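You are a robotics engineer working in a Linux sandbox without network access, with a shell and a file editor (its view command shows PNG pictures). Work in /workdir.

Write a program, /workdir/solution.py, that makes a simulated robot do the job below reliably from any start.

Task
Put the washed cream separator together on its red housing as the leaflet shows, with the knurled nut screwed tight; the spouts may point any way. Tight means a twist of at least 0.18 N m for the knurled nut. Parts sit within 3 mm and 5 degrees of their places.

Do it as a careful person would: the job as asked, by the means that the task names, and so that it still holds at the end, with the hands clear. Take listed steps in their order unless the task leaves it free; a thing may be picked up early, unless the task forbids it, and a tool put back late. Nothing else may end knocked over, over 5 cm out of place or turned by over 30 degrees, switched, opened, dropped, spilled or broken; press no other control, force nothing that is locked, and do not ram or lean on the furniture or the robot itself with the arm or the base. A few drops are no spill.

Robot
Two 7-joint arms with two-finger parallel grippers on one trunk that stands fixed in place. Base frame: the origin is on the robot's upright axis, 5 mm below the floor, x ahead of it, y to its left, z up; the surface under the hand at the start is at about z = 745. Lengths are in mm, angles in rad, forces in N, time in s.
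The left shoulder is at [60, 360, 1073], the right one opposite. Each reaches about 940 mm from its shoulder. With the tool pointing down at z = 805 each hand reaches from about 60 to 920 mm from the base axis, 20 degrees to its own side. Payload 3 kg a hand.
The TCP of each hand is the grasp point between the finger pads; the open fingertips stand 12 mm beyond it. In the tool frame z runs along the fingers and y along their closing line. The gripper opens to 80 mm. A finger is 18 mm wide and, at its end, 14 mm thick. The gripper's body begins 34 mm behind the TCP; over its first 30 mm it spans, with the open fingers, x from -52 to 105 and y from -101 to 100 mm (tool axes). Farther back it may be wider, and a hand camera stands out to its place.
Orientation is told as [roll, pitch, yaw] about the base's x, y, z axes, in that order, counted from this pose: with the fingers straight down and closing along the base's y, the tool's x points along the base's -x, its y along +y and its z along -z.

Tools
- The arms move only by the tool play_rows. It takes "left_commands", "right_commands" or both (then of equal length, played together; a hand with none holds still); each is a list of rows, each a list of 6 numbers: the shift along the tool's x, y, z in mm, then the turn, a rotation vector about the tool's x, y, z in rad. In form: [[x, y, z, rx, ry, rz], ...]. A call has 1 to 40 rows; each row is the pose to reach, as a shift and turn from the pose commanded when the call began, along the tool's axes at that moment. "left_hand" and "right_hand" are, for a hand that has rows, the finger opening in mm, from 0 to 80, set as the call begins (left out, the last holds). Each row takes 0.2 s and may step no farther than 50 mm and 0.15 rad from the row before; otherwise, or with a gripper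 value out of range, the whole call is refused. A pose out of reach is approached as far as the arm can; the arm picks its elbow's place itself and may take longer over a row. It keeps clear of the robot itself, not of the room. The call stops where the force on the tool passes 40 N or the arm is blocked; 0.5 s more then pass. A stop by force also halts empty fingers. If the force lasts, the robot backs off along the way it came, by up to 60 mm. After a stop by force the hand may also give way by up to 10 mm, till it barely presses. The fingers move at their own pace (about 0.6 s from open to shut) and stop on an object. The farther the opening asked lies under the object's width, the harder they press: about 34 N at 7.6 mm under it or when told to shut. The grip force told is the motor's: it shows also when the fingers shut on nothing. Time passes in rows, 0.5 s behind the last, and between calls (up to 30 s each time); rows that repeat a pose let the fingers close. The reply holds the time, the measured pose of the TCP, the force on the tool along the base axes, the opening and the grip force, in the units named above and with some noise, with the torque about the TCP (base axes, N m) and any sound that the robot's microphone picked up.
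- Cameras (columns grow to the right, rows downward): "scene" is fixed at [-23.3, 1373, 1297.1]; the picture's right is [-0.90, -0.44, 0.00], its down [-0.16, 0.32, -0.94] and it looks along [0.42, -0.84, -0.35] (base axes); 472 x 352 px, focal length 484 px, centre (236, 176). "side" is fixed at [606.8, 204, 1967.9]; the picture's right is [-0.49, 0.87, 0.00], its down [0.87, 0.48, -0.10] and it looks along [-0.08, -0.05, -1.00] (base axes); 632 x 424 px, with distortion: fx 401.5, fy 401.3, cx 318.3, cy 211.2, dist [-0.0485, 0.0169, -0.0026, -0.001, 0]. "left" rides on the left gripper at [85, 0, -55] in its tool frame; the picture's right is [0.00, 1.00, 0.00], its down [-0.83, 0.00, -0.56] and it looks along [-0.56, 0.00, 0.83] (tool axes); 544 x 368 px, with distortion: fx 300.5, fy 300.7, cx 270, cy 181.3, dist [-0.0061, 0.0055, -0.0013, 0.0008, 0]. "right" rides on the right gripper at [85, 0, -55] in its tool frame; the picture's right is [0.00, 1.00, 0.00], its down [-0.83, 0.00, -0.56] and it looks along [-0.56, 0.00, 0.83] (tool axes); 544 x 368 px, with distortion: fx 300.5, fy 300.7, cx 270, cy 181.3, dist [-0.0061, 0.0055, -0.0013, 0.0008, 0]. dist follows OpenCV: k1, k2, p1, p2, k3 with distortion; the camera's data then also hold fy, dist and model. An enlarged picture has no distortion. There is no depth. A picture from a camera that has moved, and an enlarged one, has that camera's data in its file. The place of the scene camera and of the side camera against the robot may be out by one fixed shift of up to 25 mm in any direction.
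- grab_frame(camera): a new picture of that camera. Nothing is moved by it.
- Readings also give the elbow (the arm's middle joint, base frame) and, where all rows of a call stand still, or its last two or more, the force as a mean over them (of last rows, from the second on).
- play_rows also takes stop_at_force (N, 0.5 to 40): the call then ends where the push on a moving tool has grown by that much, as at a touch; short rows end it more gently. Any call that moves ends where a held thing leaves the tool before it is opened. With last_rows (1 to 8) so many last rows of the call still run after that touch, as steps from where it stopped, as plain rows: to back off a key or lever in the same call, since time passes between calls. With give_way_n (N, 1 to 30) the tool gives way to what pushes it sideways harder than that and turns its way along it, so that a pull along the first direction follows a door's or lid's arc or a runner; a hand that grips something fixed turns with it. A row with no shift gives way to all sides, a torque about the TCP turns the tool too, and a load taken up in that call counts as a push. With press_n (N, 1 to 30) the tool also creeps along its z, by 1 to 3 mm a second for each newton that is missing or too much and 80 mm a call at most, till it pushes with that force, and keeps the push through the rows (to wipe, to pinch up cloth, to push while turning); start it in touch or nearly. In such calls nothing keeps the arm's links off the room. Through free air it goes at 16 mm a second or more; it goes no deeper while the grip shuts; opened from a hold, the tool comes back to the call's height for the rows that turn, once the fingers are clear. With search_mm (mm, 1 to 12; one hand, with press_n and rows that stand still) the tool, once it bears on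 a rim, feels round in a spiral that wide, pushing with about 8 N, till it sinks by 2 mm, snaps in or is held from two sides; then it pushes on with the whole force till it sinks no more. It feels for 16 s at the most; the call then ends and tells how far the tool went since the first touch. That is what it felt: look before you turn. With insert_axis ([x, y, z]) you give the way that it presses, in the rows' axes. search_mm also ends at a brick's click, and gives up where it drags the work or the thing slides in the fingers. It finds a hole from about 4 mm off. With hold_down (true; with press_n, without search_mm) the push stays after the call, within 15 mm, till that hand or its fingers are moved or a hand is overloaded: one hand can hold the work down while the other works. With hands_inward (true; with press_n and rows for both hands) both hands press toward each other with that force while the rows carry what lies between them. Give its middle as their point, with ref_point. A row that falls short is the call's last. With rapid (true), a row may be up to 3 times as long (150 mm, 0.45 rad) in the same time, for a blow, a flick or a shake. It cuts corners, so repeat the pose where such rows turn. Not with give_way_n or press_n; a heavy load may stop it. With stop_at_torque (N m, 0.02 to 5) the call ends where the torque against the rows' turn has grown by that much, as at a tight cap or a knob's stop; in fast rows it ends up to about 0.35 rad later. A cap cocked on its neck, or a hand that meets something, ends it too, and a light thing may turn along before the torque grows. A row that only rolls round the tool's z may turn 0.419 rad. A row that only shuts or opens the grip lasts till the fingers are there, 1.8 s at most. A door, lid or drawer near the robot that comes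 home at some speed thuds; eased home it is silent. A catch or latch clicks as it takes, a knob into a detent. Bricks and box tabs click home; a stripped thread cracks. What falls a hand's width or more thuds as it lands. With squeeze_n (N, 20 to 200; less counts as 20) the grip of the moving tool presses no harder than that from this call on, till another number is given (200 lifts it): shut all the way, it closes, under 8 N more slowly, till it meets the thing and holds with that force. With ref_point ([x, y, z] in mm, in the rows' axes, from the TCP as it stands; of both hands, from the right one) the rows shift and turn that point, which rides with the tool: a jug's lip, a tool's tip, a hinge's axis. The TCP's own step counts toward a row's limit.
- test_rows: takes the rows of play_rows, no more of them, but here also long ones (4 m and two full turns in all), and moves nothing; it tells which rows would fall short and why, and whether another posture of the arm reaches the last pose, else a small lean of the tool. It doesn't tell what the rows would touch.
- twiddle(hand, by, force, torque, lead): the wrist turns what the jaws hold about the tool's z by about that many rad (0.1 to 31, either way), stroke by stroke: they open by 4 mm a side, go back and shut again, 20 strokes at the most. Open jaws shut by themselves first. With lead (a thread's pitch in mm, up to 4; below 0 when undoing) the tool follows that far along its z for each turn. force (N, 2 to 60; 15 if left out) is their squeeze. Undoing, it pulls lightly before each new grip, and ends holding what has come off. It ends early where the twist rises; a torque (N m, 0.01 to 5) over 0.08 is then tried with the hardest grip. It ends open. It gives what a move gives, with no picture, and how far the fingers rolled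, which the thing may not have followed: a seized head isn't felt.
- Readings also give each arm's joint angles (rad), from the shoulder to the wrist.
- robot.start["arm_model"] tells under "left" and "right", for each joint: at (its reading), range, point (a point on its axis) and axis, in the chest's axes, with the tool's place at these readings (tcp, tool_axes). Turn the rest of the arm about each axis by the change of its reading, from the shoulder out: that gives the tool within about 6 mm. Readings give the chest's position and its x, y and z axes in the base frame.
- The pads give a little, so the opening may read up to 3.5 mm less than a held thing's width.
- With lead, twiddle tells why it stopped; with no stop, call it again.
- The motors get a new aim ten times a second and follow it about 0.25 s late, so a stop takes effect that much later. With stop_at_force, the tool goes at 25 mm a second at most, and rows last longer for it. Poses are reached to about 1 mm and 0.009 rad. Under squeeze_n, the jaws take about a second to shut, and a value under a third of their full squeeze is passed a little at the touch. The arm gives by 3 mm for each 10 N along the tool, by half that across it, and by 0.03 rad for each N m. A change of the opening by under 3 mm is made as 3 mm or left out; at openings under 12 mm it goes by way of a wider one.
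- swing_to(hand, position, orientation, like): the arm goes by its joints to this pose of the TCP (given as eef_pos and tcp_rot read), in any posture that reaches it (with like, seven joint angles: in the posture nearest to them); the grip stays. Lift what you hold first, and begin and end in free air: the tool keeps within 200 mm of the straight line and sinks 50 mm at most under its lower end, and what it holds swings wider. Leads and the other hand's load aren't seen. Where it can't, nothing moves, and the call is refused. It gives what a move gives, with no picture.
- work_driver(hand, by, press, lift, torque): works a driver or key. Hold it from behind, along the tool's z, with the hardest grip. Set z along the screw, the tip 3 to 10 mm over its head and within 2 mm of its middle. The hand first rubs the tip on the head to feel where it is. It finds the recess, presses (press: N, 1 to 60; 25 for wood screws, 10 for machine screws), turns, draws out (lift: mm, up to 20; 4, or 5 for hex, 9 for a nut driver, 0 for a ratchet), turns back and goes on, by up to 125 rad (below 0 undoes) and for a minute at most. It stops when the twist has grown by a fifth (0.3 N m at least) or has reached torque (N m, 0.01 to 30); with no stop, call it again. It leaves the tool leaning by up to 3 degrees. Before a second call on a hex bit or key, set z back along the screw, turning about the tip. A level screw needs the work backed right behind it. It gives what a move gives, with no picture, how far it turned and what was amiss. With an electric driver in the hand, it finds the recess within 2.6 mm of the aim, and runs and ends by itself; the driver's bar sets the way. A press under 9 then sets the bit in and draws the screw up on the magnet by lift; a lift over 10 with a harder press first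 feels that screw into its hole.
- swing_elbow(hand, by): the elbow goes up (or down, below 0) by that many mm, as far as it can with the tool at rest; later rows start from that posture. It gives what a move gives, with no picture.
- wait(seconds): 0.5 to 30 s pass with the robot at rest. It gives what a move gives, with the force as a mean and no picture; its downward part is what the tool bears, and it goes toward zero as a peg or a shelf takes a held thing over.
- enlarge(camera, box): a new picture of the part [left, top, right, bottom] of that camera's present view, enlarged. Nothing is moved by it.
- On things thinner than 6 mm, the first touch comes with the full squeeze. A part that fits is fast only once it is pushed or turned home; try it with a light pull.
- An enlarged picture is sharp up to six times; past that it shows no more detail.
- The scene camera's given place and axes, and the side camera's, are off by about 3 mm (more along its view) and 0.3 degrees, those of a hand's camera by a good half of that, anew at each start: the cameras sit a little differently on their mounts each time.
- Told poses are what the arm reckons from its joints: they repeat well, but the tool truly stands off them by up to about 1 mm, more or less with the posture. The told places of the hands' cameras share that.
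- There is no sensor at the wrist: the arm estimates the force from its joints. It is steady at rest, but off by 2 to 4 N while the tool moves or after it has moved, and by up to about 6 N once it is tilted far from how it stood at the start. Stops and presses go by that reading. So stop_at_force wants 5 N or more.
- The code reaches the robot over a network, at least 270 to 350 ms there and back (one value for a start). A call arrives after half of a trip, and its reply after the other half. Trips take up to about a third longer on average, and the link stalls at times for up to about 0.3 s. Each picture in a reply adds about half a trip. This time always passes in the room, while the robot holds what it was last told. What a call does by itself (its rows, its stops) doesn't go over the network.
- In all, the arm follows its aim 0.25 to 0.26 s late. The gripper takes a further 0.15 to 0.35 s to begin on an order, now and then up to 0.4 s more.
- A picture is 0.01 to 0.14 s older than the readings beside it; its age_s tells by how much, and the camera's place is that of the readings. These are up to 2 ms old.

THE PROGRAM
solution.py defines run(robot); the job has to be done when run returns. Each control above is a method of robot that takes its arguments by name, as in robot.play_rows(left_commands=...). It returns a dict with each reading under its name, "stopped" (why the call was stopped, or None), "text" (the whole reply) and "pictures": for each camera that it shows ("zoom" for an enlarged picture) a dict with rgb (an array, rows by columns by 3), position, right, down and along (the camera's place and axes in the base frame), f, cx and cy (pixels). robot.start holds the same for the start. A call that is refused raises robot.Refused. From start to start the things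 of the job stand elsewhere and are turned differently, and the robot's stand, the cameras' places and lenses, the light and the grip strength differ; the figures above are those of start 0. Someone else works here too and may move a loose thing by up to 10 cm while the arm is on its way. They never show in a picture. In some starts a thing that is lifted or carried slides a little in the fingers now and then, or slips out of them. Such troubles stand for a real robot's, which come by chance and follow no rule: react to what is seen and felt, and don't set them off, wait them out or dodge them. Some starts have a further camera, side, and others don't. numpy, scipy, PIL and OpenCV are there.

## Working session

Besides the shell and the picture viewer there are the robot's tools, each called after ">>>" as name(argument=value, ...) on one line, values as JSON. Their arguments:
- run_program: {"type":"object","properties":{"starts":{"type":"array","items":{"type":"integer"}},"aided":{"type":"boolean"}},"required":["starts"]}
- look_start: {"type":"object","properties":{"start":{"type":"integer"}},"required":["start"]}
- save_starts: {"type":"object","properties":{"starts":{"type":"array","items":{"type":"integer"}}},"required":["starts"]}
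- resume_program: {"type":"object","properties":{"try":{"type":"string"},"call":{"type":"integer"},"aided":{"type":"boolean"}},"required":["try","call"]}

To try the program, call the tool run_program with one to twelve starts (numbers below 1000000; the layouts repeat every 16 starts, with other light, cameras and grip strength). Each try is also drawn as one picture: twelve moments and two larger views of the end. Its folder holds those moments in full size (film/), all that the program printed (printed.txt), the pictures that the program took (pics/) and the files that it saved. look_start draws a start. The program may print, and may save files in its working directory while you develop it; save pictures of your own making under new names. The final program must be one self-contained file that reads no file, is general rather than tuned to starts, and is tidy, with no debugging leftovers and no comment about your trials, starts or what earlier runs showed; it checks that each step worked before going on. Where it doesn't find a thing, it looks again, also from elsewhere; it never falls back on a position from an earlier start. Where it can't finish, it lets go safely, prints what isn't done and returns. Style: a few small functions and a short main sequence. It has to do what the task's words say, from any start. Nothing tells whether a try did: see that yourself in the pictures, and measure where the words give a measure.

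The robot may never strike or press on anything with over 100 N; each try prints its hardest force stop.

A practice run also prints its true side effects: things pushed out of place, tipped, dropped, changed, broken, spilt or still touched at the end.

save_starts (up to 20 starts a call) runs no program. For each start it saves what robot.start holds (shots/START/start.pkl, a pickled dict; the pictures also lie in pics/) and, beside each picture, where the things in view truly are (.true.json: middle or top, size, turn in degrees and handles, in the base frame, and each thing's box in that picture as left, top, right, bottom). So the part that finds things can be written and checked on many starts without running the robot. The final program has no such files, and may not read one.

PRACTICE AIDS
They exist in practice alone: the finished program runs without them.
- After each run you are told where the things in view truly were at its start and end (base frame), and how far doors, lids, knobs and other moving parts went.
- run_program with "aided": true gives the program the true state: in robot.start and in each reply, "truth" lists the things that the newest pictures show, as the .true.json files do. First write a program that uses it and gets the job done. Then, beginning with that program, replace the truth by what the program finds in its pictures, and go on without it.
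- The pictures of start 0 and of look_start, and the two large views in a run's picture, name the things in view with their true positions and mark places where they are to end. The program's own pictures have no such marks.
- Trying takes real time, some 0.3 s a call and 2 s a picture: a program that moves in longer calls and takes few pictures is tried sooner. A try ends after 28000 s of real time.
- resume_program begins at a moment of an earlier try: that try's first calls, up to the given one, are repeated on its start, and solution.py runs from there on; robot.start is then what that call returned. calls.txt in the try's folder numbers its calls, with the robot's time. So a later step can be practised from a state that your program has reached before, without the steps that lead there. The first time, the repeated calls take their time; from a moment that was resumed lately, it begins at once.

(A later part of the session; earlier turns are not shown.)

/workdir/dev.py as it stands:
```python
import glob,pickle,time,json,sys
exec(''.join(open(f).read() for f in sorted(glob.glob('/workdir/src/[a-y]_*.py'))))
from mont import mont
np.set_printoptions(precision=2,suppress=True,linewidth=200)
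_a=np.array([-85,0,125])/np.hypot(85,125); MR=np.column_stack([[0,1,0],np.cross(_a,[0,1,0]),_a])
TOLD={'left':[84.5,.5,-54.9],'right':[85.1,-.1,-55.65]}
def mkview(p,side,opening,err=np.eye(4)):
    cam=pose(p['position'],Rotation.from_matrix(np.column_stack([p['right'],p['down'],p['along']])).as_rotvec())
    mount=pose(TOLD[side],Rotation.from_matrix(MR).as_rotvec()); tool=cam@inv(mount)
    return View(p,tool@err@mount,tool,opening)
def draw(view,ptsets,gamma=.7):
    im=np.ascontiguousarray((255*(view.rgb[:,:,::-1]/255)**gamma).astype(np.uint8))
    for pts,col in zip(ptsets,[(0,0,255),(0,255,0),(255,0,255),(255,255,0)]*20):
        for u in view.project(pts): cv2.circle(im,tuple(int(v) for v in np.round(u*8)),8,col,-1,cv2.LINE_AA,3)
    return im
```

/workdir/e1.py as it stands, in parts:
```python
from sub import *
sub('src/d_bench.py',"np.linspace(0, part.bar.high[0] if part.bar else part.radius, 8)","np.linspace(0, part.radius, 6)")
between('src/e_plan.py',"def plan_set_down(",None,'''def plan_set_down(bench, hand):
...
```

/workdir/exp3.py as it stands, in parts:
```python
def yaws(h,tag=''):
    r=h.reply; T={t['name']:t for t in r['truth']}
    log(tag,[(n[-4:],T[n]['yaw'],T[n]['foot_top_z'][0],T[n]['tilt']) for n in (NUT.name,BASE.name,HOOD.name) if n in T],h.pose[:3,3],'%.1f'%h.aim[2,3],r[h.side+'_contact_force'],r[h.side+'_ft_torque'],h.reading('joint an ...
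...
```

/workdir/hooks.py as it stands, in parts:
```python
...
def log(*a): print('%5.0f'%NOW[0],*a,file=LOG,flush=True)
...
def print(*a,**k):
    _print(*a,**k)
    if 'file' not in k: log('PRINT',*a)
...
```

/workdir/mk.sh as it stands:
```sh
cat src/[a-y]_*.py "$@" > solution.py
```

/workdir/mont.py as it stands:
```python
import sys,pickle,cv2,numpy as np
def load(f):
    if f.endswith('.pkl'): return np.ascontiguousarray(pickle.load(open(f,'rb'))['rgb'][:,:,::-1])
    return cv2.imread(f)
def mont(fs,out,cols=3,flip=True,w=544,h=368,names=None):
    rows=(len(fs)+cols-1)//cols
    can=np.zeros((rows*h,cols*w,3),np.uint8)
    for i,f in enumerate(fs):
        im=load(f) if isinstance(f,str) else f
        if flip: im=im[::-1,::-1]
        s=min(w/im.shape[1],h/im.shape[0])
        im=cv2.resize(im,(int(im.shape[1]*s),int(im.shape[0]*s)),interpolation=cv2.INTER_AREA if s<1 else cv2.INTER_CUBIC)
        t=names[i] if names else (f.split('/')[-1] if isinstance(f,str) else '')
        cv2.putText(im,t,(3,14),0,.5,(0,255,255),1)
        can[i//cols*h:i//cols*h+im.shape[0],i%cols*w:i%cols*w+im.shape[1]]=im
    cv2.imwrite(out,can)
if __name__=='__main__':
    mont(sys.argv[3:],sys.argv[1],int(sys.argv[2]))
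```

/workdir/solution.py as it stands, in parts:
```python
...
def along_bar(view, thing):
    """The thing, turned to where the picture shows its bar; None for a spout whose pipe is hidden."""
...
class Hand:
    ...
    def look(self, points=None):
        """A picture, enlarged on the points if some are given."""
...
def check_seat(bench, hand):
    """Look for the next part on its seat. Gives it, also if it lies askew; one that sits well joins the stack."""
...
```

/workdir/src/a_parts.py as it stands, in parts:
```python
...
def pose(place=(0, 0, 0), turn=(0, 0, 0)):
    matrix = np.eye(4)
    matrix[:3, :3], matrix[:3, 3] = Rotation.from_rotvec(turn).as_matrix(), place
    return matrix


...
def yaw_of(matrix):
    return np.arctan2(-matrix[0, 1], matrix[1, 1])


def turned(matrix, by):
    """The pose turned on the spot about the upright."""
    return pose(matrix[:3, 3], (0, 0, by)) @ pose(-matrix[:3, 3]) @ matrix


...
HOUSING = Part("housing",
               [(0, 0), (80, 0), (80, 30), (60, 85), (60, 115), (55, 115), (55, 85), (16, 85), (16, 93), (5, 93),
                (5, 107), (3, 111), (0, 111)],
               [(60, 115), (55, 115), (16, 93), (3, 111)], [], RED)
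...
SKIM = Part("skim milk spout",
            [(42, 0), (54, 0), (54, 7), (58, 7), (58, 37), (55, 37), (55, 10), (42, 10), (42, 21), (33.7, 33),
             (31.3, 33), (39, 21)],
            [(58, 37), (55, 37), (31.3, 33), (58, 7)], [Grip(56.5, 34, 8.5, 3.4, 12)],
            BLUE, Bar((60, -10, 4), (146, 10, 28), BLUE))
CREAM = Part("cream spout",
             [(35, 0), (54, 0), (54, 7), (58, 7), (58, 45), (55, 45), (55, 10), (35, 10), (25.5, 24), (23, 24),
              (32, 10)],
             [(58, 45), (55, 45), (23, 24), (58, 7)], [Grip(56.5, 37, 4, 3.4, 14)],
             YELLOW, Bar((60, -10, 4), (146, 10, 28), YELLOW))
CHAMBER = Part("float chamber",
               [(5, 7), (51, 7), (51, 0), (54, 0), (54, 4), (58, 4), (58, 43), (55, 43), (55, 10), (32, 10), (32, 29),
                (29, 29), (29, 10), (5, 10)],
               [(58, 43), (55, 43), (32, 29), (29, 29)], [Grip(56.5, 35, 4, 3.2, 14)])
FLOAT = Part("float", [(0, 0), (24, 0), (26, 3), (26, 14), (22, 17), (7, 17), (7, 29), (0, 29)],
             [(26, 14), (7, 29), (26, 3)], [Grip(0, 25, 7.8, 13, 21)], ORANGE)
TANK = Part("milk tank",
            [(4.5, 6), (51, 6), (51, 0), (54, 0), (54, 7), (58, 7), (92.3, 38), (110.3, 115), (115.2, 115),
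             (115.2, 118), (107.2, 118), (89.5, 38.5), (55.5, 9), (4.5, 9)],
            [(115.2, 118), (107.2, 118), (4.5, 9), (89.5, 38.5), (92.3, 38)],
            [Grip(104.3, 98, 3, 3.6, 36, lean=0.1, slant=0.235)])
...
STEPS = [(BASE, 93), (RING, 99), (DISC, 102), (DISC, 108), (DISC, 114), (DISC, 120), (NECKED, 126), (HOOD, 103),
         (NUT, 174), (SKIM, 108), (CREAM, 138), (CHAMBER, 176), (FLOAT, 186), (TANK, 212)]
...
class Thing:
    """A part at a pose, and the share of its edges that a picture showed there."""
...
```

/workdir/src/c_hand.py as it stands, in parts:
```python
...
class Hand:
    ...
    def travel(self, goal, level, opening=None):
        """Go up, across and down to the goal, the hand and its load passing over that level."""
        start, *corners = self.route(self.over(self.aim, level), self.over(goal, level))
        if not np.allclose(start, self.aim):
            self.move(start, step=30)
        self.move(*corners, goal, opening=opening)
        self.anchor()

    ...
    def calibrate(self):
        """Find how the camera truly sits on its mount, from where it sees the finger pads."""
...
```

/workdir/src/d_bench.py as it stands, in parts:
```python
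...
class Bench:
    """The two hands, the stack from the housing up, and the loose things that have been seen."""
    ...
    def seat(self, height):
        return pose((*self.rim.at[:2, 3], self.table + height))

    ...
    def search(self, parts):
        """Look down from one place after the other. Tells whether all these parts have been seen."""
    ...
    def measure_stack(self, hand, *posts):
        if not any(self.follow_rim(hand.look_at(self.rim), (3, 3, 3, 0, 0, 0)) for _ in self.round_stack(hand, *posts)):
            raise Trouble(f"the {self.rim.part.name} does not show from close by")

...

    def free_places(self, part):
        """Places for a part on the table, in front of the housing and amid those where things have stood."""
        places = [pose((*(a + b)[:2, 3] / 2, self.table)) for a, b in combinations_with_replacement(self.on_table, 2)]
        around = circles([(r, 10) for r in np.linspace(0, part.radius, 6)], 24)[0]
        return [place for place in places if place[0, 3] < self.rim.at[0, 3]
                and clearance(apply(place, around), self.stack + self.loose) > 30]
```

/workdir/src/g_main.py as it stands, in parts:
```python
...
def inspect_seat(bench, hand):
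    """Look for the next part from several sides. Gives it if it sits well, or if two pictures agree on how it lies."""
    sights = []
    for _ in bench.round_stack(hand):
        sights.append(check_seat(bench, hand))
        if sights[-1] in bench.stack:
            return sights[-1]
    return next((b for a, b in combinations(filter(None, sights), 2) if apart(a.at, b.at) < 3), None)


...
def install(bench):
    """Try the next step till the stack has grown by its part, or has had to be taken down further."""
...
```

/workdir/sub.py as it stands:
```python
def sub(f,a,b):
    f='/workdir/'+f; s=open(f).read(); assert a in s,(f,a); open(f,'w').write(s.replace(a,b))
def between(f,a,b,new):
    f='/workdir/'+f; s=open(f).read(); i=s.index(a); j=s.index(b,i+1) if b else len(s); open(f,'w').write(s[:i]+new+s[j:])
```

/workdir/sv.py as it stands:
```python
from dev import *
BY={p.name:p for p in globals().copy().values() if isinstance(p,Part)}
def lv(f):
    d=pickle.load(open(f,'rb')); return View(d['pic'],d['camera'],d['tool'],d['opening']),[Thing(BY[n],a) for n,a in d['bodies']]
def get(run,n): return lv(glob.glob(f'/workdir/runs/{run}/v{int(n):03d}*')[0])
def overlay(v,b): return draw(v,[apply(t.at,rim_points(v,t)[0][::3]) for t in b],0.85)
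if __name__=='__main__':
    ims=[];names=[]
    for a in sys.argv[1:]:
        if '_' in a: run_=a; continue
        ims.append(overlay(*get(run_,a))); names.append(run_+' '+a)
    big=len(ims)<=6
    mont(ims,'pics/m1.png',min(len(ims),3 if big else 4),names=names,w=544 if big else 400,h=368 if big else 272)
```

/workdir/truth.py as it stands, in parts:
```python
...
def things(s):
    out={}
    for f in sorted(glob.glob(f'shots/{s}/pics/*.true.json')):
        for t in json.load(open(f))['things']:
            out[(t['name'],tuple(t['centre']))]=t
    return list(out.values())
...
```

```bash
cd /workdir && ls runs/029_start25 | grep -v "^v[0-9]"; cat truth.py; cat > t10.py <<'E'
from dev import *
from truth import things
import re
rows=[]
for run in sorted(glob.glob('runs/02*_start*')):
    s=int(run.split('start')[1]); T={t['name']:t['yaw'] for t in things(s%16)}
    try: L=open(run+'/log.txt').read().split('\n')
    except: continue
    yaw={k:T.get(k) for k in('skim milk spout','cream spout','float chamber','milk tank')}; last={}; out=[]
    for l in L:
        m=re.search(r' v(\d+) (\S+) (skim milk spout|cream spout|float chamber|milk tank) .*tilt (\S+) .* q (\S+)',l)
        if not m: continue
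        n,w,p,tilt,q=m.groups()
        if w.startswith('look_at_load'):
            v=pickle.load(open(glob.glob(f'{run}/v{int(n):03d}_*.pkl')[0],'rb')); y=np.degrees(yaw_of(v['tool']))
            if w.endswith('<take'): last[p]=y
            elif p in last: yaw[p]+=y-last[p]; last[p]=y
            if p=='cream spout' and 'line_up' in w:
                k=(yaw['skim milk spout']%360,yaw[p]%360)
                if not out or abs(out[-1][1]-k[1])>1.5 or abs(out[-1][0]-k[0])>1.5: out.append([*k,0])
                else: out[-1][:2]=k
        elif w.startswith('check_seat') and float(tilt)>4 and float(q)>.8 and out: out[-1][2]=1
    rows+=[(run[5:],*o) for o in out]
pickle.dump(rows,open('/tmp/rows.pkl','wb'))
for r in rows:
    if r[3]: print(r[0],'%.1f %.1f rel %.1f'%(r[1],r[2],(r[2]-r[1])%360))
print(len(rows))
E
python t10.py
```

```text
calls.txt
film
film.png
log.txt
pics
printed.txt
solution.py
import json,glob,pickle,os
def things(s):
    out={}
    for f in sorted(glob.glob(f'shots/{s}/pics/*.true.json')):
        for t in json.load(open(f))['things']:
            out[(t['name'],tuple(t['centre']))]=t
    return list(out.values())
if __name__=='__main__':
  for s in range(16):
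    d=pickle.load(open(f'shots/{s}/start.pkl','rb'))
    print('==',s,d['left_eef_pos'],d['right_eef_pos'],d['left_tcp_rot'],d['right_tcp_rot'],{c:(p['rgb'].shape[:2],p['f']) for c,p in d['pictures'].items()})
    print('; '.join(f"{t['name']} {[int(v) for v in t['centre'][:2]]} {[int(v) for v in t['size']]} y{int(t['yaw'])}"+(f" TILT{t['tilt']}" if t['tilt'] else '') for t in sorted(things(s),key=lambda t:t['name'])), things(s)[0]['foot_top_z'])
021_start7 309.3 314.7 rel 5.4
024_start34 326.0 291.6 rel 325.6
024_start34 326.0 262.6 rel 296.6
024_start43 310.0 201.4 rel 251.4
029_start20 20.7 264.5 rel 243.8
029_start20 20.7 257.6 rel 236.9
029_start25 265.3 44.3 rel 139.0
029_start25 288.0 46.9 rel 118.8
029_start25 327.2 21.1 rel 53.9
029_start34 329.2 291.8 rel 322.6
029_start34 329.2 355.9 rel 26.7
029_start43 323.0 201.3 rel 238.4
70
```

```bash
cd /workdir && python - <<'E'
import pickle
rows=pickle.load(open('/tmp/rows.pkl','rb'))
print(' '.join('%s:%.0f/%.1f%s'%(r[0].replace('_start','.')[1:],r[1],(r[2]-r[1])%360,'*'*r[3]) for r in rows))
E
awk '$0 ~ /(67[5-9]|68[0-4]|87[3-9])\.[0-9] s/' runs/029_start25/calls.txt | cut -c1-200 | head -20; head -3 runs/029_start25/calls.txt | cut -c1-200; python sv.py 029_start25 86 87 92 112
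```

```text
20.10:322/294.7 20.12:143/51.1 20.13:292/241.1 20.14:313/260.0 20.15:319/79.3 20.3:270/152.6 20.5:273/137.0 20.8:359/66.9 20.9:294/109.2 21.10:321/307.5 21.16:304/235.4 21.17:290/259.2 21.18:326/325.9 21.4:34/258.2 21.7:309/5.4* 21.7:309/19.8 21.8:1/65.1 22.19:270/152.4 22.20:34/257.9 22.21:273/137.6 22.22:313/239.7 22.23:310/5.2 22.24:359/66.8 22.25:294/109.9 22.26:321/308.6 22.27:310/251.8 22.28:143/51.8 22.29:278/255.6 22.30:313/259.6 24.31:319/232.5 24.32:290/249.5 24.33:290/259.6 24.34:326/325.6* 24.34:326/296.6* 24.34:326/282.9 24.34:326/258.6 24.35:270/152.7 24.36:33/258.2 24.37:273/137.2 24.38:328/225.2 24.39:324/350.6 24.42:321/308.4 24.43:310/251.4* 24.43:310/236.9 24.44:57/137.2 28.23:324/350.8 28.23:324/5.1 28.23:324/19.8 28.23:324/33.7 28.23:324/48.0 28.23:324/62.0 28.23:324/76.4 28.34:326/325.8 28.34:326/311.6 28.34:326/297.2 28.34:326/283.1 28.34:326/269.0 28.34:326/254.4 28.34:326/239.9 28.34:326/225.6 28.38:327/224.9 28.43:310/210.0 29.20:21/243.8* 29.20:21/236.9* 29.25:265/139.0* 29.25:288/118.8* 29.25:327/53.9* 29.34:329/322.6* 29.34:329/26.7* 29.43:323/238.4*
372 677.0 s play_rows
373 677.4 s enlarge
374 679.3 s play_rows
375 680.5 s play_rows
376 681.7 s play_rows
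377 683.0 s play_rows
478 873.7 s play_rows
479 874.1 s enlarge
480 876.0 s play_rows
481 877.9 s play_rows
482 879.3 s play_rows
926 1675.2 s enlarge
927 1677.6 s play_rows
928 1678.0 s enlarge
929 1680.8 s play_rows
930 1681.2 s enlarge
1 2.4 s play_rows
2 4.3 s play_rows
3 4.6 s enlarge
```

View /workdir/pics/m1.png

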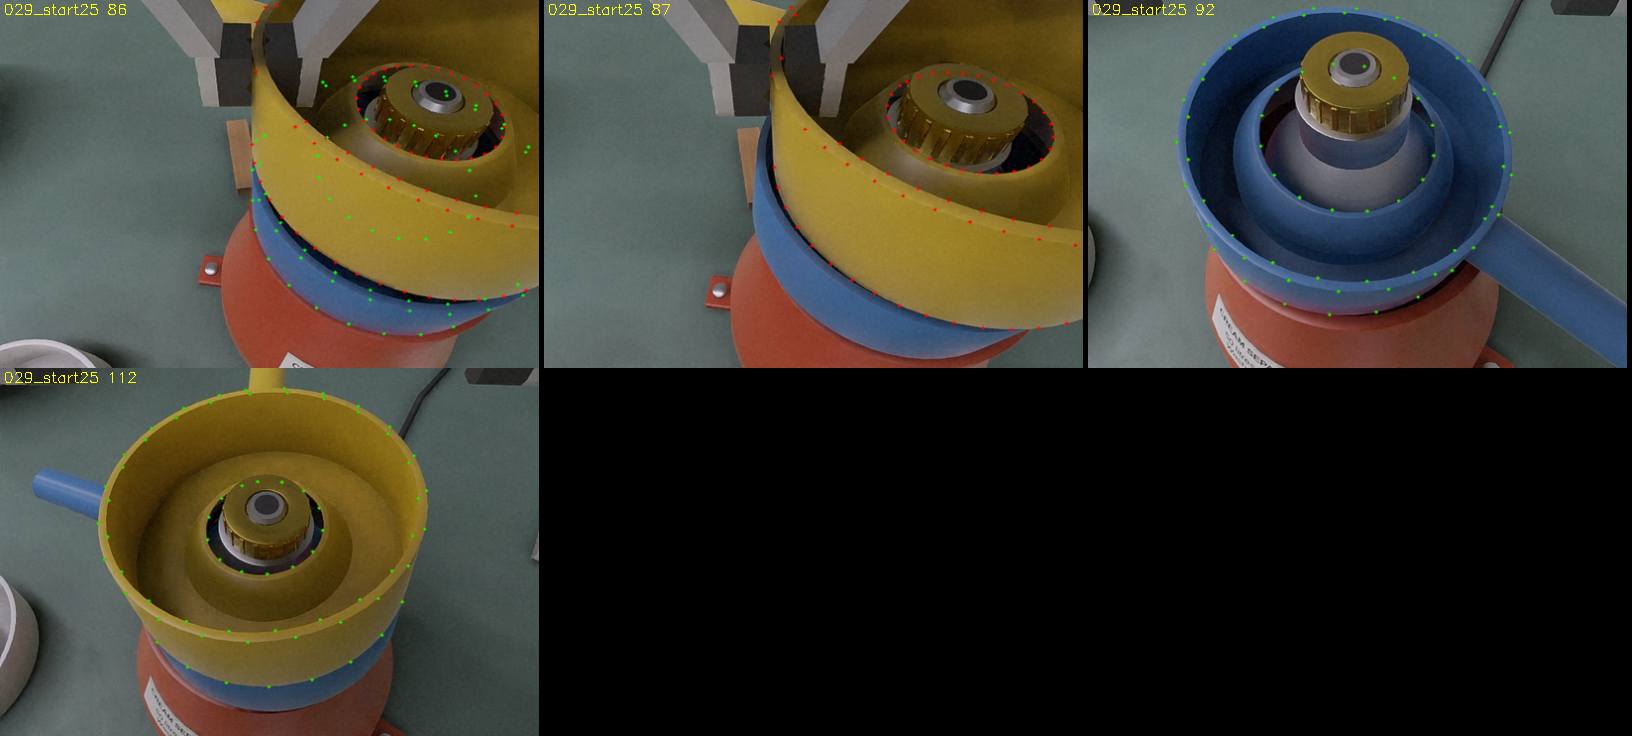

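```bash
cd /workdir && for d in runs/02[0-9]_start*; do [ -f $d/log.txt ] && grep -q TWIST $d/log.txt && echo "$(echo $d | sed 's/runs.0//; s/_start/./') $(grep TWIST $d/log.txt | awk '{printf "%.2f ",$3}') $(grep 'check_seat<bring skim' $d/log.txt | head -1| sed 's/.*tilt//; s/q .*//; s/  */ /g')"; done | paste - - | cut -c1-130
```

```text
20.10 0.35   0.0 d [-0.1 0.5 0. ] 	20.12 0.33   0.2 d [-0.5 0.7 0.2] 
20.13 0.33   0.3 d [-0.3 -0.5 0.5] 	20.14 0.36   0.1 d [ 0.2 0.4 -0.1] 
20.15 0.37   0.0 d [0. 0.4 0.1] 	20.3 0.34   0.0 d [-0.2 -0.1 -0.2] 
20.5 0.32   0.2 d [-0.5 0. 0.1] 	20.8 0.43   0.1 d [-0.3 -0.3 2. ] 
20.9 0.33   0.3 d [0.2 0.1 0.4] 	21.10 0.33   0.0 d [-0.1 -0.2 0.1] 
21.16 0.43   0.2 d [-0.6 0.2 -0.2] 	21.17 0.33   0.1 d [-0.4 0.3 0.1] 
21.18 0.34   0.4 d [-0.6 0.3 0.6] 	21.4 0.32   0.1 d [-0. 0.3 -0.1] 
21.7 0.40   0.4 d [0.2 0.6 0.2] 	21.8 0.37   0.2 d [ 0.1 -0.3 1.4] 
22.19 0.38   0.3 d [-0.1 0.1 0. ] 	22.20 0.35   0.2 d [-0.4 -0. 0.4] 
22.21 0.34   0.3 d [-0.7 0.5 0.3] 	22.22 0.39   0.3 d [-0.2 0.3 0.2] 
22.23 0.36   0.3 d [0.2 0.4 0.2] 	22.24 0.33   0.1 d [-0.1 -0.2 -0.3] 
22.25 0.40   0.2 d [-0.6 -0.3 0.4] 	22.26 0.38   0.2 d [-0.1 0.1 0.4] 
22.27 0.34   0.2 d [-0.8 0.4 0.8] 	22.28 0.33   0.4 d [-1. 0.1 0.5] 
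22.29 0.32   0.1 d [ 0.1 -0.3 0.2] 	22.30 0.33   0.2 d [ 0.2 0. -0.1] 
24.31 0.35   0.2 d [ 0.3 -0.4 0.9] 	24.32 0.32   0.3 d [-0.4 -0.4 0.5] 
24.33 0.32   0.1 d [ 0.1 -0.5 0. ] 	24.34 0.35   0.3 d [-0.6 0.3 0.7] 
24.35 0.32   0.2 d [-0.1 0.2 1.2] 	24.36 0.38   0.0 d [ 0. -0.5 0.1] 
24.37 0.39   0.1 d [-0. -0.6 1. ] 	24.38 0.42   0.2 d [-0.5 -0.4 0.4] 
24.39 0.36   0.1 d [ 0.2 -0.7 0.1] 	24.42 0.39   0.5 d [-0.3 0.4 0.6] 
24.43 0.41   0.1 d [-0.1 -0.3 0.5] 	24.44 0.38   0.1 d [-0.5 -0.1 0.1] 
28.23 0.32   0.2 d [-0.8 -0.4 0.5] 	28.34 0.33   0.2 d [-0.5 -0.4 0.2] 
28.38 0.32   0.2 d [-0.3 -0.4 0.6] 	28.43 0.33   0.1 d [-0.1 -0.3 -0.1] 
29.20 0.34   5.7 d [ 4.4 -1.3 3.5] 	29.25 0.34   0.3 d [0.4 0.1 0.3] 
29.34 0.37   4.5 d [-1.1 -3.3 5. ] 	29.43 0.46   5.3 d [-4.2 -1.9 4.2] 
```

```bash
cd /workdir && python - <<'E'
import glob,re,numpy as np
for f in sorted(glob.glob('runs/02*/log.txt')):
    out=[];pt=None;n=0
    for l in open(f):
        m=re.search(r'(\d+) +v\d+ look_at_load<(\S+) (.*?) \[.*tilt (\S+) d \[(.*?)\]',l)
        if m:
            t,w,p,tilt,d=m.groups(); d=np.array(d.split(),float); n+=1
            if w!='take' and p!='rubber ring' and np.linalg.norm(d)>1.6: out.append(f'{t}:{p.split()[-1][:5]}/{w[:5]}/{np.linalg.norm(d):.1f}')
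        if 'TROUBLE' in l and 'left the tool' in l: out.append(l.split()[0]+':OUT')
    if n>20: print(f[6:-8].replace('_start','.'),' '.join(out))
E
```

```text
20.10 84:OUT 364:OUT 418:disc/lower/1.6 418:disc/lower/1.6 418:disc/lower/5.5 444:disc/line_/2.7 908:OUT
20.11 362:disc/lower/6.0 488:OUT
20.12 
20.13 224:disc/line_/2.3
20.14 
20.15 336:disc/lower/5.5 745:OUT 826:chamb/line_/5.5
20.3 
20.5 864:float/lower/4.4
20.7 
20.8 
20.9 
21.10 629:spout/line_/4.4 666:OUT
21.16 
21.17 240:disc/lower/1.8 443:nut/lower/1.6
21.18 224:disc/lower/18.8 265:disc/lower/1.6
21.4 75:OUT 705:spout/lower/2.7
21.7 678:spout/free_/3.8 678:spout/free_/14.3
21.8 
22.19 255:disc/lower/15.4 276:OUT 330:disc/lower/4.1
22.20 350:OUT
22.21 
22.22 128:base/line_/11.8
22.23 111:base/lower/1.7 309:disc/lower/4.2
22.24 802:float/line_/3.8
22.25 306:disc/lower/15.5
22.26 302:disc/lower/6.1
22.27 
22.28 415:OUT 770:chamb/line_/8.0 770:chamb/line_/45.2 770:chamb/free_/6.6 770:chamb/free_/52.2 953:tank/line_/3.3
22.29 314:disc/lower/7.2
22.30 
24.31 752:OUT
24.32 177:disc/lower/22.2
24.33 791:chamb/line_/3.8 840:OUT
24.34 
24.35 289:disc/lower/2.3
24.36 
24.37 314:disc/lower/2.6
24.38 
24.39 
24.42 
24.43 902:float/lower/1.7 902:float/lower/4.2 915:float/lower/2.4 915:float/free_/2.8 985:float/lower/4.4 985:float/lower/2.3 989:float/line_/2.1 995:float/lower/4.7 995:float/lower/3.5 999:float/line_/3.4 999:float/line_/4.5 1009:float/lower/3.7 1013:float/line_/3.0 1013:float/line_/3.8 1024:float/lower/5.1 1028:float/free_/5.0 1128:float/lower/3.2 1132:float/line_/2.3 1132:float/line_/3.0 1140:float/lower/4.1 1140:float/lower/3.6 1144:float/line_/1.8 1144:float/line_/4.0 1154:float/lower/7.5 1158:OUT 1235:float/lower/3.1 1235:float/lower/4.4
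24.44 
28.20 393:OUT
28.23 336:disc/lower/13.2
28.34 
28.38 353:disc/lower/16.1
28.43 752:OUT
29.20 279:OUT 801:OUT 1016:chamb/line_/5.9 1081:chamb/set_d/4.1
29.25 286:disc/lower/6.9 683:spout/free_/2.2 694:spout/set_d/2.8
29.34 
29.43 155:OUT 464:OUT 916:spout/lower/2.8 916:spout/lower/8.8 1044:spout/set_d/2.0 1044:spout/set_d/7.6 1072:OUT
```

```bash
cd /workdir && awk '$2>=589 && $2<=595 || $2>=646 && $2<=650' runs/029_start25/calls.txt | tr '\n' ';'; cat > stress.py <<'E'
def run(robot):
    bench=Bench(robot)
    bench.stack=[Thing(HOUSING,pose((691.1,-5,746.9)))]
    for p,h in STEPS[:10]: bench.stack.append(Thing(p,turned(bench.seat(h),np.radians(265))))
    bench.yaws[SKIM]=np.radians(265)
    for hand in bench.hands:
        hand.travel(hand.rest,bench.table+330); hand.calibrate()
    bench.search([CREAM,CHAMBER,FLOAT,TANK]); bench.on_table+=[pose((x,y,746.9)) for x,y in((460,-240),(466,-492),(540,42),(747,-209))]
    bench.measure_stack(bench.hands[1])
    for n in range(8):
        try:
            while bench.stack[-1].part is not CREAM: install(bench)
        except Trouble as e: print(e); break
        log('CYCLE',n); bench.loose.append(bench.stack.pop())
E
sh mk.sh hooks.py stress.py
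```

```text
326 592.9 s play_rows;357 646.0 s play_rows;358 647.8 s play_rows;359 648.2 s enlarge;
```

>>> resume_program(try="029_start25", call=358)

```text
start 25: the program crashed; ended at 648 s after 0 calls; force stops 0; side effects: none; picture: runs/030_start25/film.png
truly, at the start (base frame, mm): bowl base middle [540.0, 42.0, 790.0], turned 59.0 degrees; rubber ring middle [822.0, 66.0, 761.0], turned -80.0 degrees; cone disc middle [559.0, -182.0, 757.0], turned 167.0 degrees; cone disc middle [586.0, -90.0, 757.0], turned -20.0 degrees; cone disc middle [459.0, -241.0, 757.0], turned -38.0 degrees; cone disc middle [466.0, -492.0, 757.0], turned 57.0 degrees; necked disc middle [793.0, -91.0, 764.0], turned -58.0 degrees; bowl hood middle [615.0, 463.0, 778.0], turned -161.0 degrees; skim milk spout middle [742.0, -252.0, 766.0], turned -97.0 degrees; cream spout middle [625.0, -346.0, 770.0], turned 83.0 degrees; float chamber middle [584.0, 177.0, 769.0], turned -93.0 degrees; float middle [557.0, 305.0, 762.0], turned 80.0 degrees; milk tank middle [821.0, 413.0, 806.0], turned 6.0 degrees; knurled nut middle [529.0, -324.0, 753.0], turned 19.0 degrees; leaflet middle [955.0, -357.0, 880.0], turned -90.0 degrees
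truly, at the end (base frame, mm): bowl base middle [691.0, -5.0, 883.0], turned -33.0 degrees; rubber ring middle [691.0, -5.0, 848.0], turned 147.0 degrees; cone disc middle [691.0, -5.0, 865.0], turned 81.0 degrees; cone disc middle [691.0, -5.0, 859.0], turned -128.0 degrees; cone disc middle [692.0, -5.0, 871.0], turned -121.0 degrees; necked disc middle [692.0, -5.0, 890.0], turned 129.0 degrees; bowl hood middle [692.0, -5.0, 882.0], turned 62.0 degrees; skim milk spout middle [685.0, -48.0, 874.0], turned -98.0 degrees; cream spout middle [625.0, -346.0, 770.0], turned 83.0 degrees; float chamber middle [584.0, 177.0, 769.0], turned -93.0 degrees; float middle [557.0, 305.0, 762.0], turned 80.0 degrees; milk tank middle [821.0, 413.0, 806.0], turned 6.0 degrees; knurled nut middle [691.0, -5.0, 919.0], turned -52.0 degrees; ring rest middle [822.0, 66.0, 753.0], turned 10.0 degrees; leaflet middle [955.0, -357.0, 880.0], turned -90.0 degrees
Traceback (most recent call last):
  File "solution.py", line 1274, in run
    bench=Bench(robot)
  File "solution.py", line 623, in __init__
    self.hands = [Hand(robot, "left"), Hand(robot, "right")]
                  ~~~~^^^^^^^^^^^^^^^
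  File "solution.py", line 429, in __init__
    self.reply, self.picture = robot.start, robot.start["pictures"][side]
                                            ~~~~~~~~~~~~~~~~~~~~~~~^^^^^^
KeyError: 'left'
```

```bash
cd /workdir && grep "check_seat<bring \(cone\|neck\|bowl\)\|PLAN cone\|PLAN neck" runs/029_start25/log.txt | sed 's/  */ /g' | cut -c1-130; grep -n "def run" -A14 runs/027*/solution.py | tail -16 | cut -c1-200
```

```text
 96 v22 check_seat<bring bowl base [691.2 -5. 840. ] tilt 0.3 d [ 0.2 -0.3 -0.1] q 0.97 op 40.0
 134 PLAN cone disc [584.3 -92.4] ('right', 'cost 0.47', 'rolls -0.25 0.00', 'lean 0.00')
 172 v32 check_seat<bring cone disc [691.9 -5.5 848.7] tilt 0.1 d [ 0.7 -0.1 0.1] q 0.93 op 42.2
 172 PLAN cone disc [ 559.4 -182.4] ('right', 'cost 0.23', 'rolls 0.00 0.00', 'lean 0.00')
 210 v37 check_seat<bring cone disc [692.1 -5.7 855.1] tilt 0.2 d [ 1. -0. 0.5] q 0.96 op 42.2
 210 PLAN cone disc [ 459.7 -241.7] ('right', 'cost 0.11', 'rolls 0.00 0.00', 'lean 0.00')
 253 v42 check_seat<bring cone disc [691.3 -6. 861.3] tilt 0.4 d [ 0.3 -0.3 0.6] q 0.94 op 42.2
 253 PLAN cone disc [ 466.4 -493.7] ('right', 'cost 0.19', 'rolls 0.00 0.00', 'lean 0.00')
 292 v47 check_seat<bring cone disc [691.7 -5.4 866.9] tilt 0.0 d [ 0.6 -0. 0.2] q 0.89 op 41.5
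 292 PLAN necked disc [792.4 -93.3] ('right', 'cost 2.07', 'rolls -1.50 0.00', 'lean 0.00')
 331 v52 check_seat<bring necked disc [691.6 -5.8 873.1] tilt 0.1 d [ 0.7 -0.2 0.6] q 0.91 op 46.2
 377 v58 check_seat<bring bowl hood [691.7 -5.8 849.4] tilt 0.2 d [ 0.7 -0.8 -0.5] q 0.92 op 56.1
10:def run(robot):
11-    P=lambda zs,**k:robot.play_rows(right_commands=[[0,0,-z,0,0,0] for z in zs],**k)
12-    for i in range(30):
13-        if show(robot, f'{i} held'): break
14-        r=P([0]*3, right_hand=14)
15-        if r['stopped'] or 'sound' in r['text']: print(i,r['stopped'],r['text'][-200:])
16-        if show(robot, f'{i} open'): break
17-        P([5,16,21,28,41,54,61])
18-        if show(robot, f'{i} up'): break
19-        P([-20,-38,-48,-56,-62.3,-62.3]); P([0]*3,right_hand=0); r=P([1,2,3,3,2,1.3])
20-        if r['stopped']: print(i,r['stopped'])
21-    print('cycles',i,r['right_eef_pos'])
```

```bash
cd /workdir && python - <<'E'
import pickle
d=pickle.load(open('shots/25/start.pkl','rb'))
open('resume.py','w').write(f'''
def resumed(robot):
    robot.start.setdefault("arm_model",{d["arm_model"]!r}); robot.start.setdefault("chest position",[0,0,1073.]); robot.start.setdefault("pictures",{{}})
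    r=robot.wait(seconds=0.5)
    for k,v in r.items():
        if k!="pictures": robot.start[k]=v
    for s in("left","right"): robot.start["pictures"][s]=robot.grab_frame(camera=s)["pictures"][s]
    return Bench(robot)
''')
E
sed -i 's/bench=Bench(robot)/bench=resumed(robot)/' stress.py; sh mk.sh hooks.py resume.py stress.py
```

```text
(no output)
```

>>> resume_program(try="029_start25", call=358)

```text
start 25: the program ran to its end; ended at 982 s after 212 calls; force stops 1, the hardest at 48 N; side effects: none; picture: runs/031_start25/film.png
truly, at the start (base frame, mm): bowl base middle [540.0, 42.0, 790.0], turned 59.0 degrees; rubber ring middle [822.0, 66.0, 761.0], turned -80.0 degrees; cone disc middle [559.0, -182.0, 757.0], turned 167.0 degrees; cone disc middle [586.0, -90.0, 757.0], turned -20.0 degrees; cone disc middle [459.0, -241.0, 757.0], turned -38.0 degrees; cone disc middle [466.0, -492.0, 757.0], turned 57.0 degrees; necked disc middle [793.0, -91.0, 764.0], turned -58.0 degrees; bowl hood middle [615.0, 463.0, 778.0], turned -161.0 degrees; skim milk spout middle [742.0, -252.0, 766.0], turned -97.0 degrees; cream spout middle [625.0, -346.0, 770.0], turned 83.0 degrees; float chamber middle [584.0, 177.0, 769.0], turned -93.0 degrees; float middle [557.0, 305.0, 762.0], turned 80.0 degrees; milk tank middle [821.0, 413.0, 806.0], turned 6.0 degrees; knurled nut middle [529.0, -324.0, 753.0], turned 19.0 degrees; leaflet middle [955.0, -357.0, 880.0], turned -90.0 degrees
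truly, at the end (base frame, mm): bowl base middle [690.0, -6.0, 883.0], turned -32.0 degrees; bowl hood middle [691.0, -5.0, 882.0], turned 62.0 degrees; skim milk spout middle [687.0, -49.0, 874.0], turned -95.0 degrees; cream spout middle [714.0, 31.0, 908.0], turned 59.0 degrees; float chamber middle [584.0, 177.0, 769.0], turned -93.0 degrees; float middle [557.0, 305.0, 762.0], turned 80.0 degrees; milk tank middle [821.0, 413.0, 806.0], turned 6.0 degrees; knurled nut middle [690.0, -6.0, 919.0], turned -52.0 degrees; ring rest middle [822.0, 66.0, 753.0], turned 10.0 degrees; leaflet middle [955.0, -357.0, 880.0], turned -90.0 degrees
cream spout: stopped in row 1 (right hand): the force on the tool passed its limit at 48 N (the readings are from after the stop); the commanded pose is now the measured one
```

```bash
cd /workdir && grep "check_seat.*spout\|TROUBLE" runs/031_start25/log.txt | sed 's/  */ /g; s/\[ /[/g' | awk '/check_seat/{for(i=1;i<=NF;i++) if($i=="tilt") printf "%s:%s ",substr($4,1,1),$(i+1); next} /TROUBLE/{print; next}' | cut -c1-600
```

```text
c:0.2  738 TROUBLE right stopped in row 1 (right hand): the force on the tool passed its limit at 48 N (the readings are from after the stop); the commanded pose is now the measured one [707.8 -59.4 925.3] goal [707.2 -59.4 926.1] [-0.5 -1. -2. ] 3.7 [0.3 0.7 0.2 1.5 -0.1 1. 0.2]
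c:0.3 c:0.2 c:0.2 c:0.3 c:0.2 c:0.2 c:0.2 
```

```bash
cd /workdir && python - <<'E'
from dev import *
import re
run='runs/029_start25'; prev={}
for f in sorted(glob.glob(run+'/v*.pkl')):
    v=pickle.load(open(f,'rb'))
    for n,at in v['bodies'][:1]:
        if 'spout' in n and 'scan' not in f:
            y=np.degrees(yaw_of(at))%360
            if abs(y-prev.get(n,999))>3: print(f.split('/')[-1],n,at[:3,3].round(),'yaw %.0f'%y); prev[n]=y
E
grep -n "follow_rim\|approach" runs/029_start25/log.txt | awk '$2>1300 && $2<1480' | cut -c1-90; python sv.py 029_start25 154 165 170 176
```

```text
v076_approach.pkl skim milk spout [ 747. -208.  747.] yaw 264
v083_approach.pkl cream spout [ 620. -390.  747.] yaw 83
v085_look_at_load.pkl cream spout [691.  -6. 946.] yaw 44
v098_look_at_load.pkl skim milk spout [619. 465. 769.] yaw 315
v101_look_at_load.pkl skim milk spout [690.  -5. 946.] yaw 289
v109_look_at_load.pkl cream spout [691.  -6. 896.] yaw 47
v125_look_at_load.pkl skim milk spout [621. 463. 767.] yaw 315
v128_look_at_load.pkl skim milk spout [690.  -6. 945.] yaw 289
v160_look_at_load.pkl cream spout [ 498. -409.  771.] yaw 360
v167_look_at_load.pkl skim milk spout [ 500. -101.  769.] yaw 315
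v170_look_at_load.pkl skim milk spout [691.  -5. 946.] yaw 329
v175_approach.pkl cream spout [ 499. -410.  747.] yaw 0
v177_look_at_load.pkl cream spout [690.  -5. 946.] yaw 21
397: 1325   v168 approach<take skim milk spout [ 499.4 -100.7  747. ] tilt 0.0 d [ 0.3  0.
401: 1339   v170 follow_rim<line_up housing [691.1  -5.5 747.2] tilt 0.0 d [ 0.1 -0.9 -0. 
404: 1350   v171 follow_rim<line_up housing [691.3  -5.1 747.2] tilt 0.0 d [0.2 0.4 0. ] q
413: 1370   v175 approach<take cream spout [ 498.5 -409.7  746.9] tilt 0.0 d [ 0.4 -0.4 -0
417: 1390   v177 follow_rim<line_up skim milk spout [691.1  -6.  855.2] tilt 0.0 d [-0.3 -
420: 1400   v178 follow_rim<line_up skim milk spout [691.4  -5.8 855.2] tilt 0.0 d [0.3 0.
429: 1420   v182 approach<take float chamber [ 460.2 -242.1  747.1] tilt 0.0 d [ 0.5 -0.5 
433: 1439   v184 follow_rim<line_up cream spout [691.5  -5.2 885.4] tilt 0.0 d [-0.1  0.1 
436: 1444   v185 follow_rim<line_up cream spout [691.7  -5.1 885.4] tilt 0.0 d [0.3 0.1 0.
446: 1468   v189 approach<take float [557.4 305.1 746.6] tilt 0.0 d [0.7 0.9 0.5] q 0.99 o
```

View /workdir/pics/m1.png

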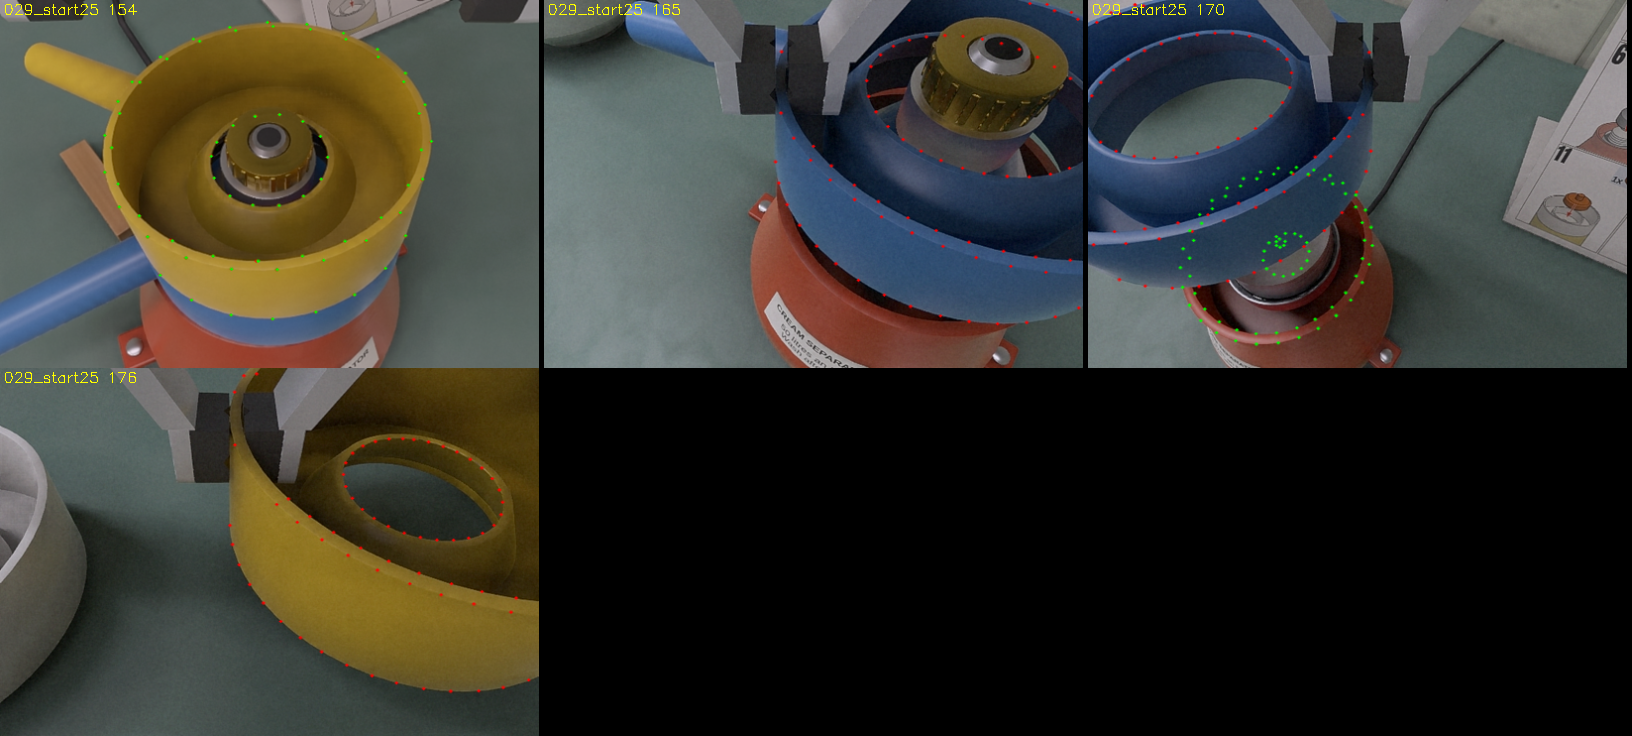

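```bash
cd /workdir && grep "check_seat<bring \(skim\|cream\|float c\)" runs/029_start25/log.txt | cut -c1-60 | uniq; python sv.py 029_start25 105 111 112 118 132 139 146 149 161 && python -c "
import cv2;i=cv2.imread('pics/m1.png');cv2.imwrite('pics/m1.png',cv2.resize(i,None,fx=.75,fy=.75,interpolation=cv2.INTER_AREA))"
```

```text
  648   v82 check_seat<bring skim milk spout [691.4  -4.9 85
  822   v105 check_seat<bring skim milk spout [691.2  -5.3 8
 1036   v132 check_seat<bring skim milk spout [690.8  -5.3 8
 1087   v139 check_seat<bring cream spout [691.8  -5.2 885.1
 1139   v146 check_seat<bring float chamber [688.   -1.6 927
 1364   v174 check_seat<bring skim milk spout [691.3  -5.4 8
 1415   v181 check_seat<bring cream spout [691.6  -5.3 884.9
 1459   v188 check_seat<bring float chamber [692.5  -5.  923
```

View /workdir/pics/m1.png

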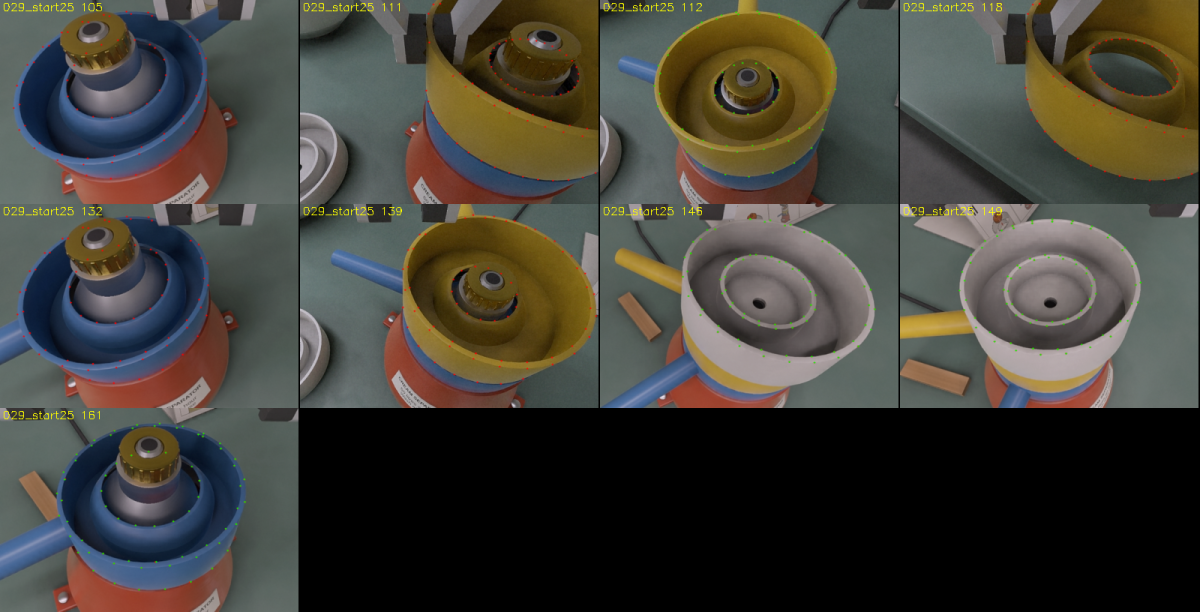

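```bash
cd /workdir && cat > e2.py <<'E'
from sub import *
sub('src/d_bench.py','''    def free_places(''','''    def follow_pipes(self, view):
        """Turn the spouts on the stack to where this picture shows their pipes."""
        for part in (SKIM, CREAM):
            if seen := along_bar(view, Thing(part, self.seat(dict(STEPS)[part]))):
                self.yaws[part] = yaw_of(seen.at)
        for thing in self.stack:
            thing.at = turned(thing.at, self.yaws.get(thing.part, 0) - yaw_of(thing.at))

    def free_places(''')
sub('src/g_main.py','''        sights.append(check_seat(bench, hand))
''','''        bench.follow_pipes(hand.look())
        sights.append(check_seat(bench, hand))
''')
E
python e2.py; sh mk.sh hooks.py; cp -r src old/src4; python -c "import ast;ast.parse(open('solution.py').read())"
```

```text
(no output)
```

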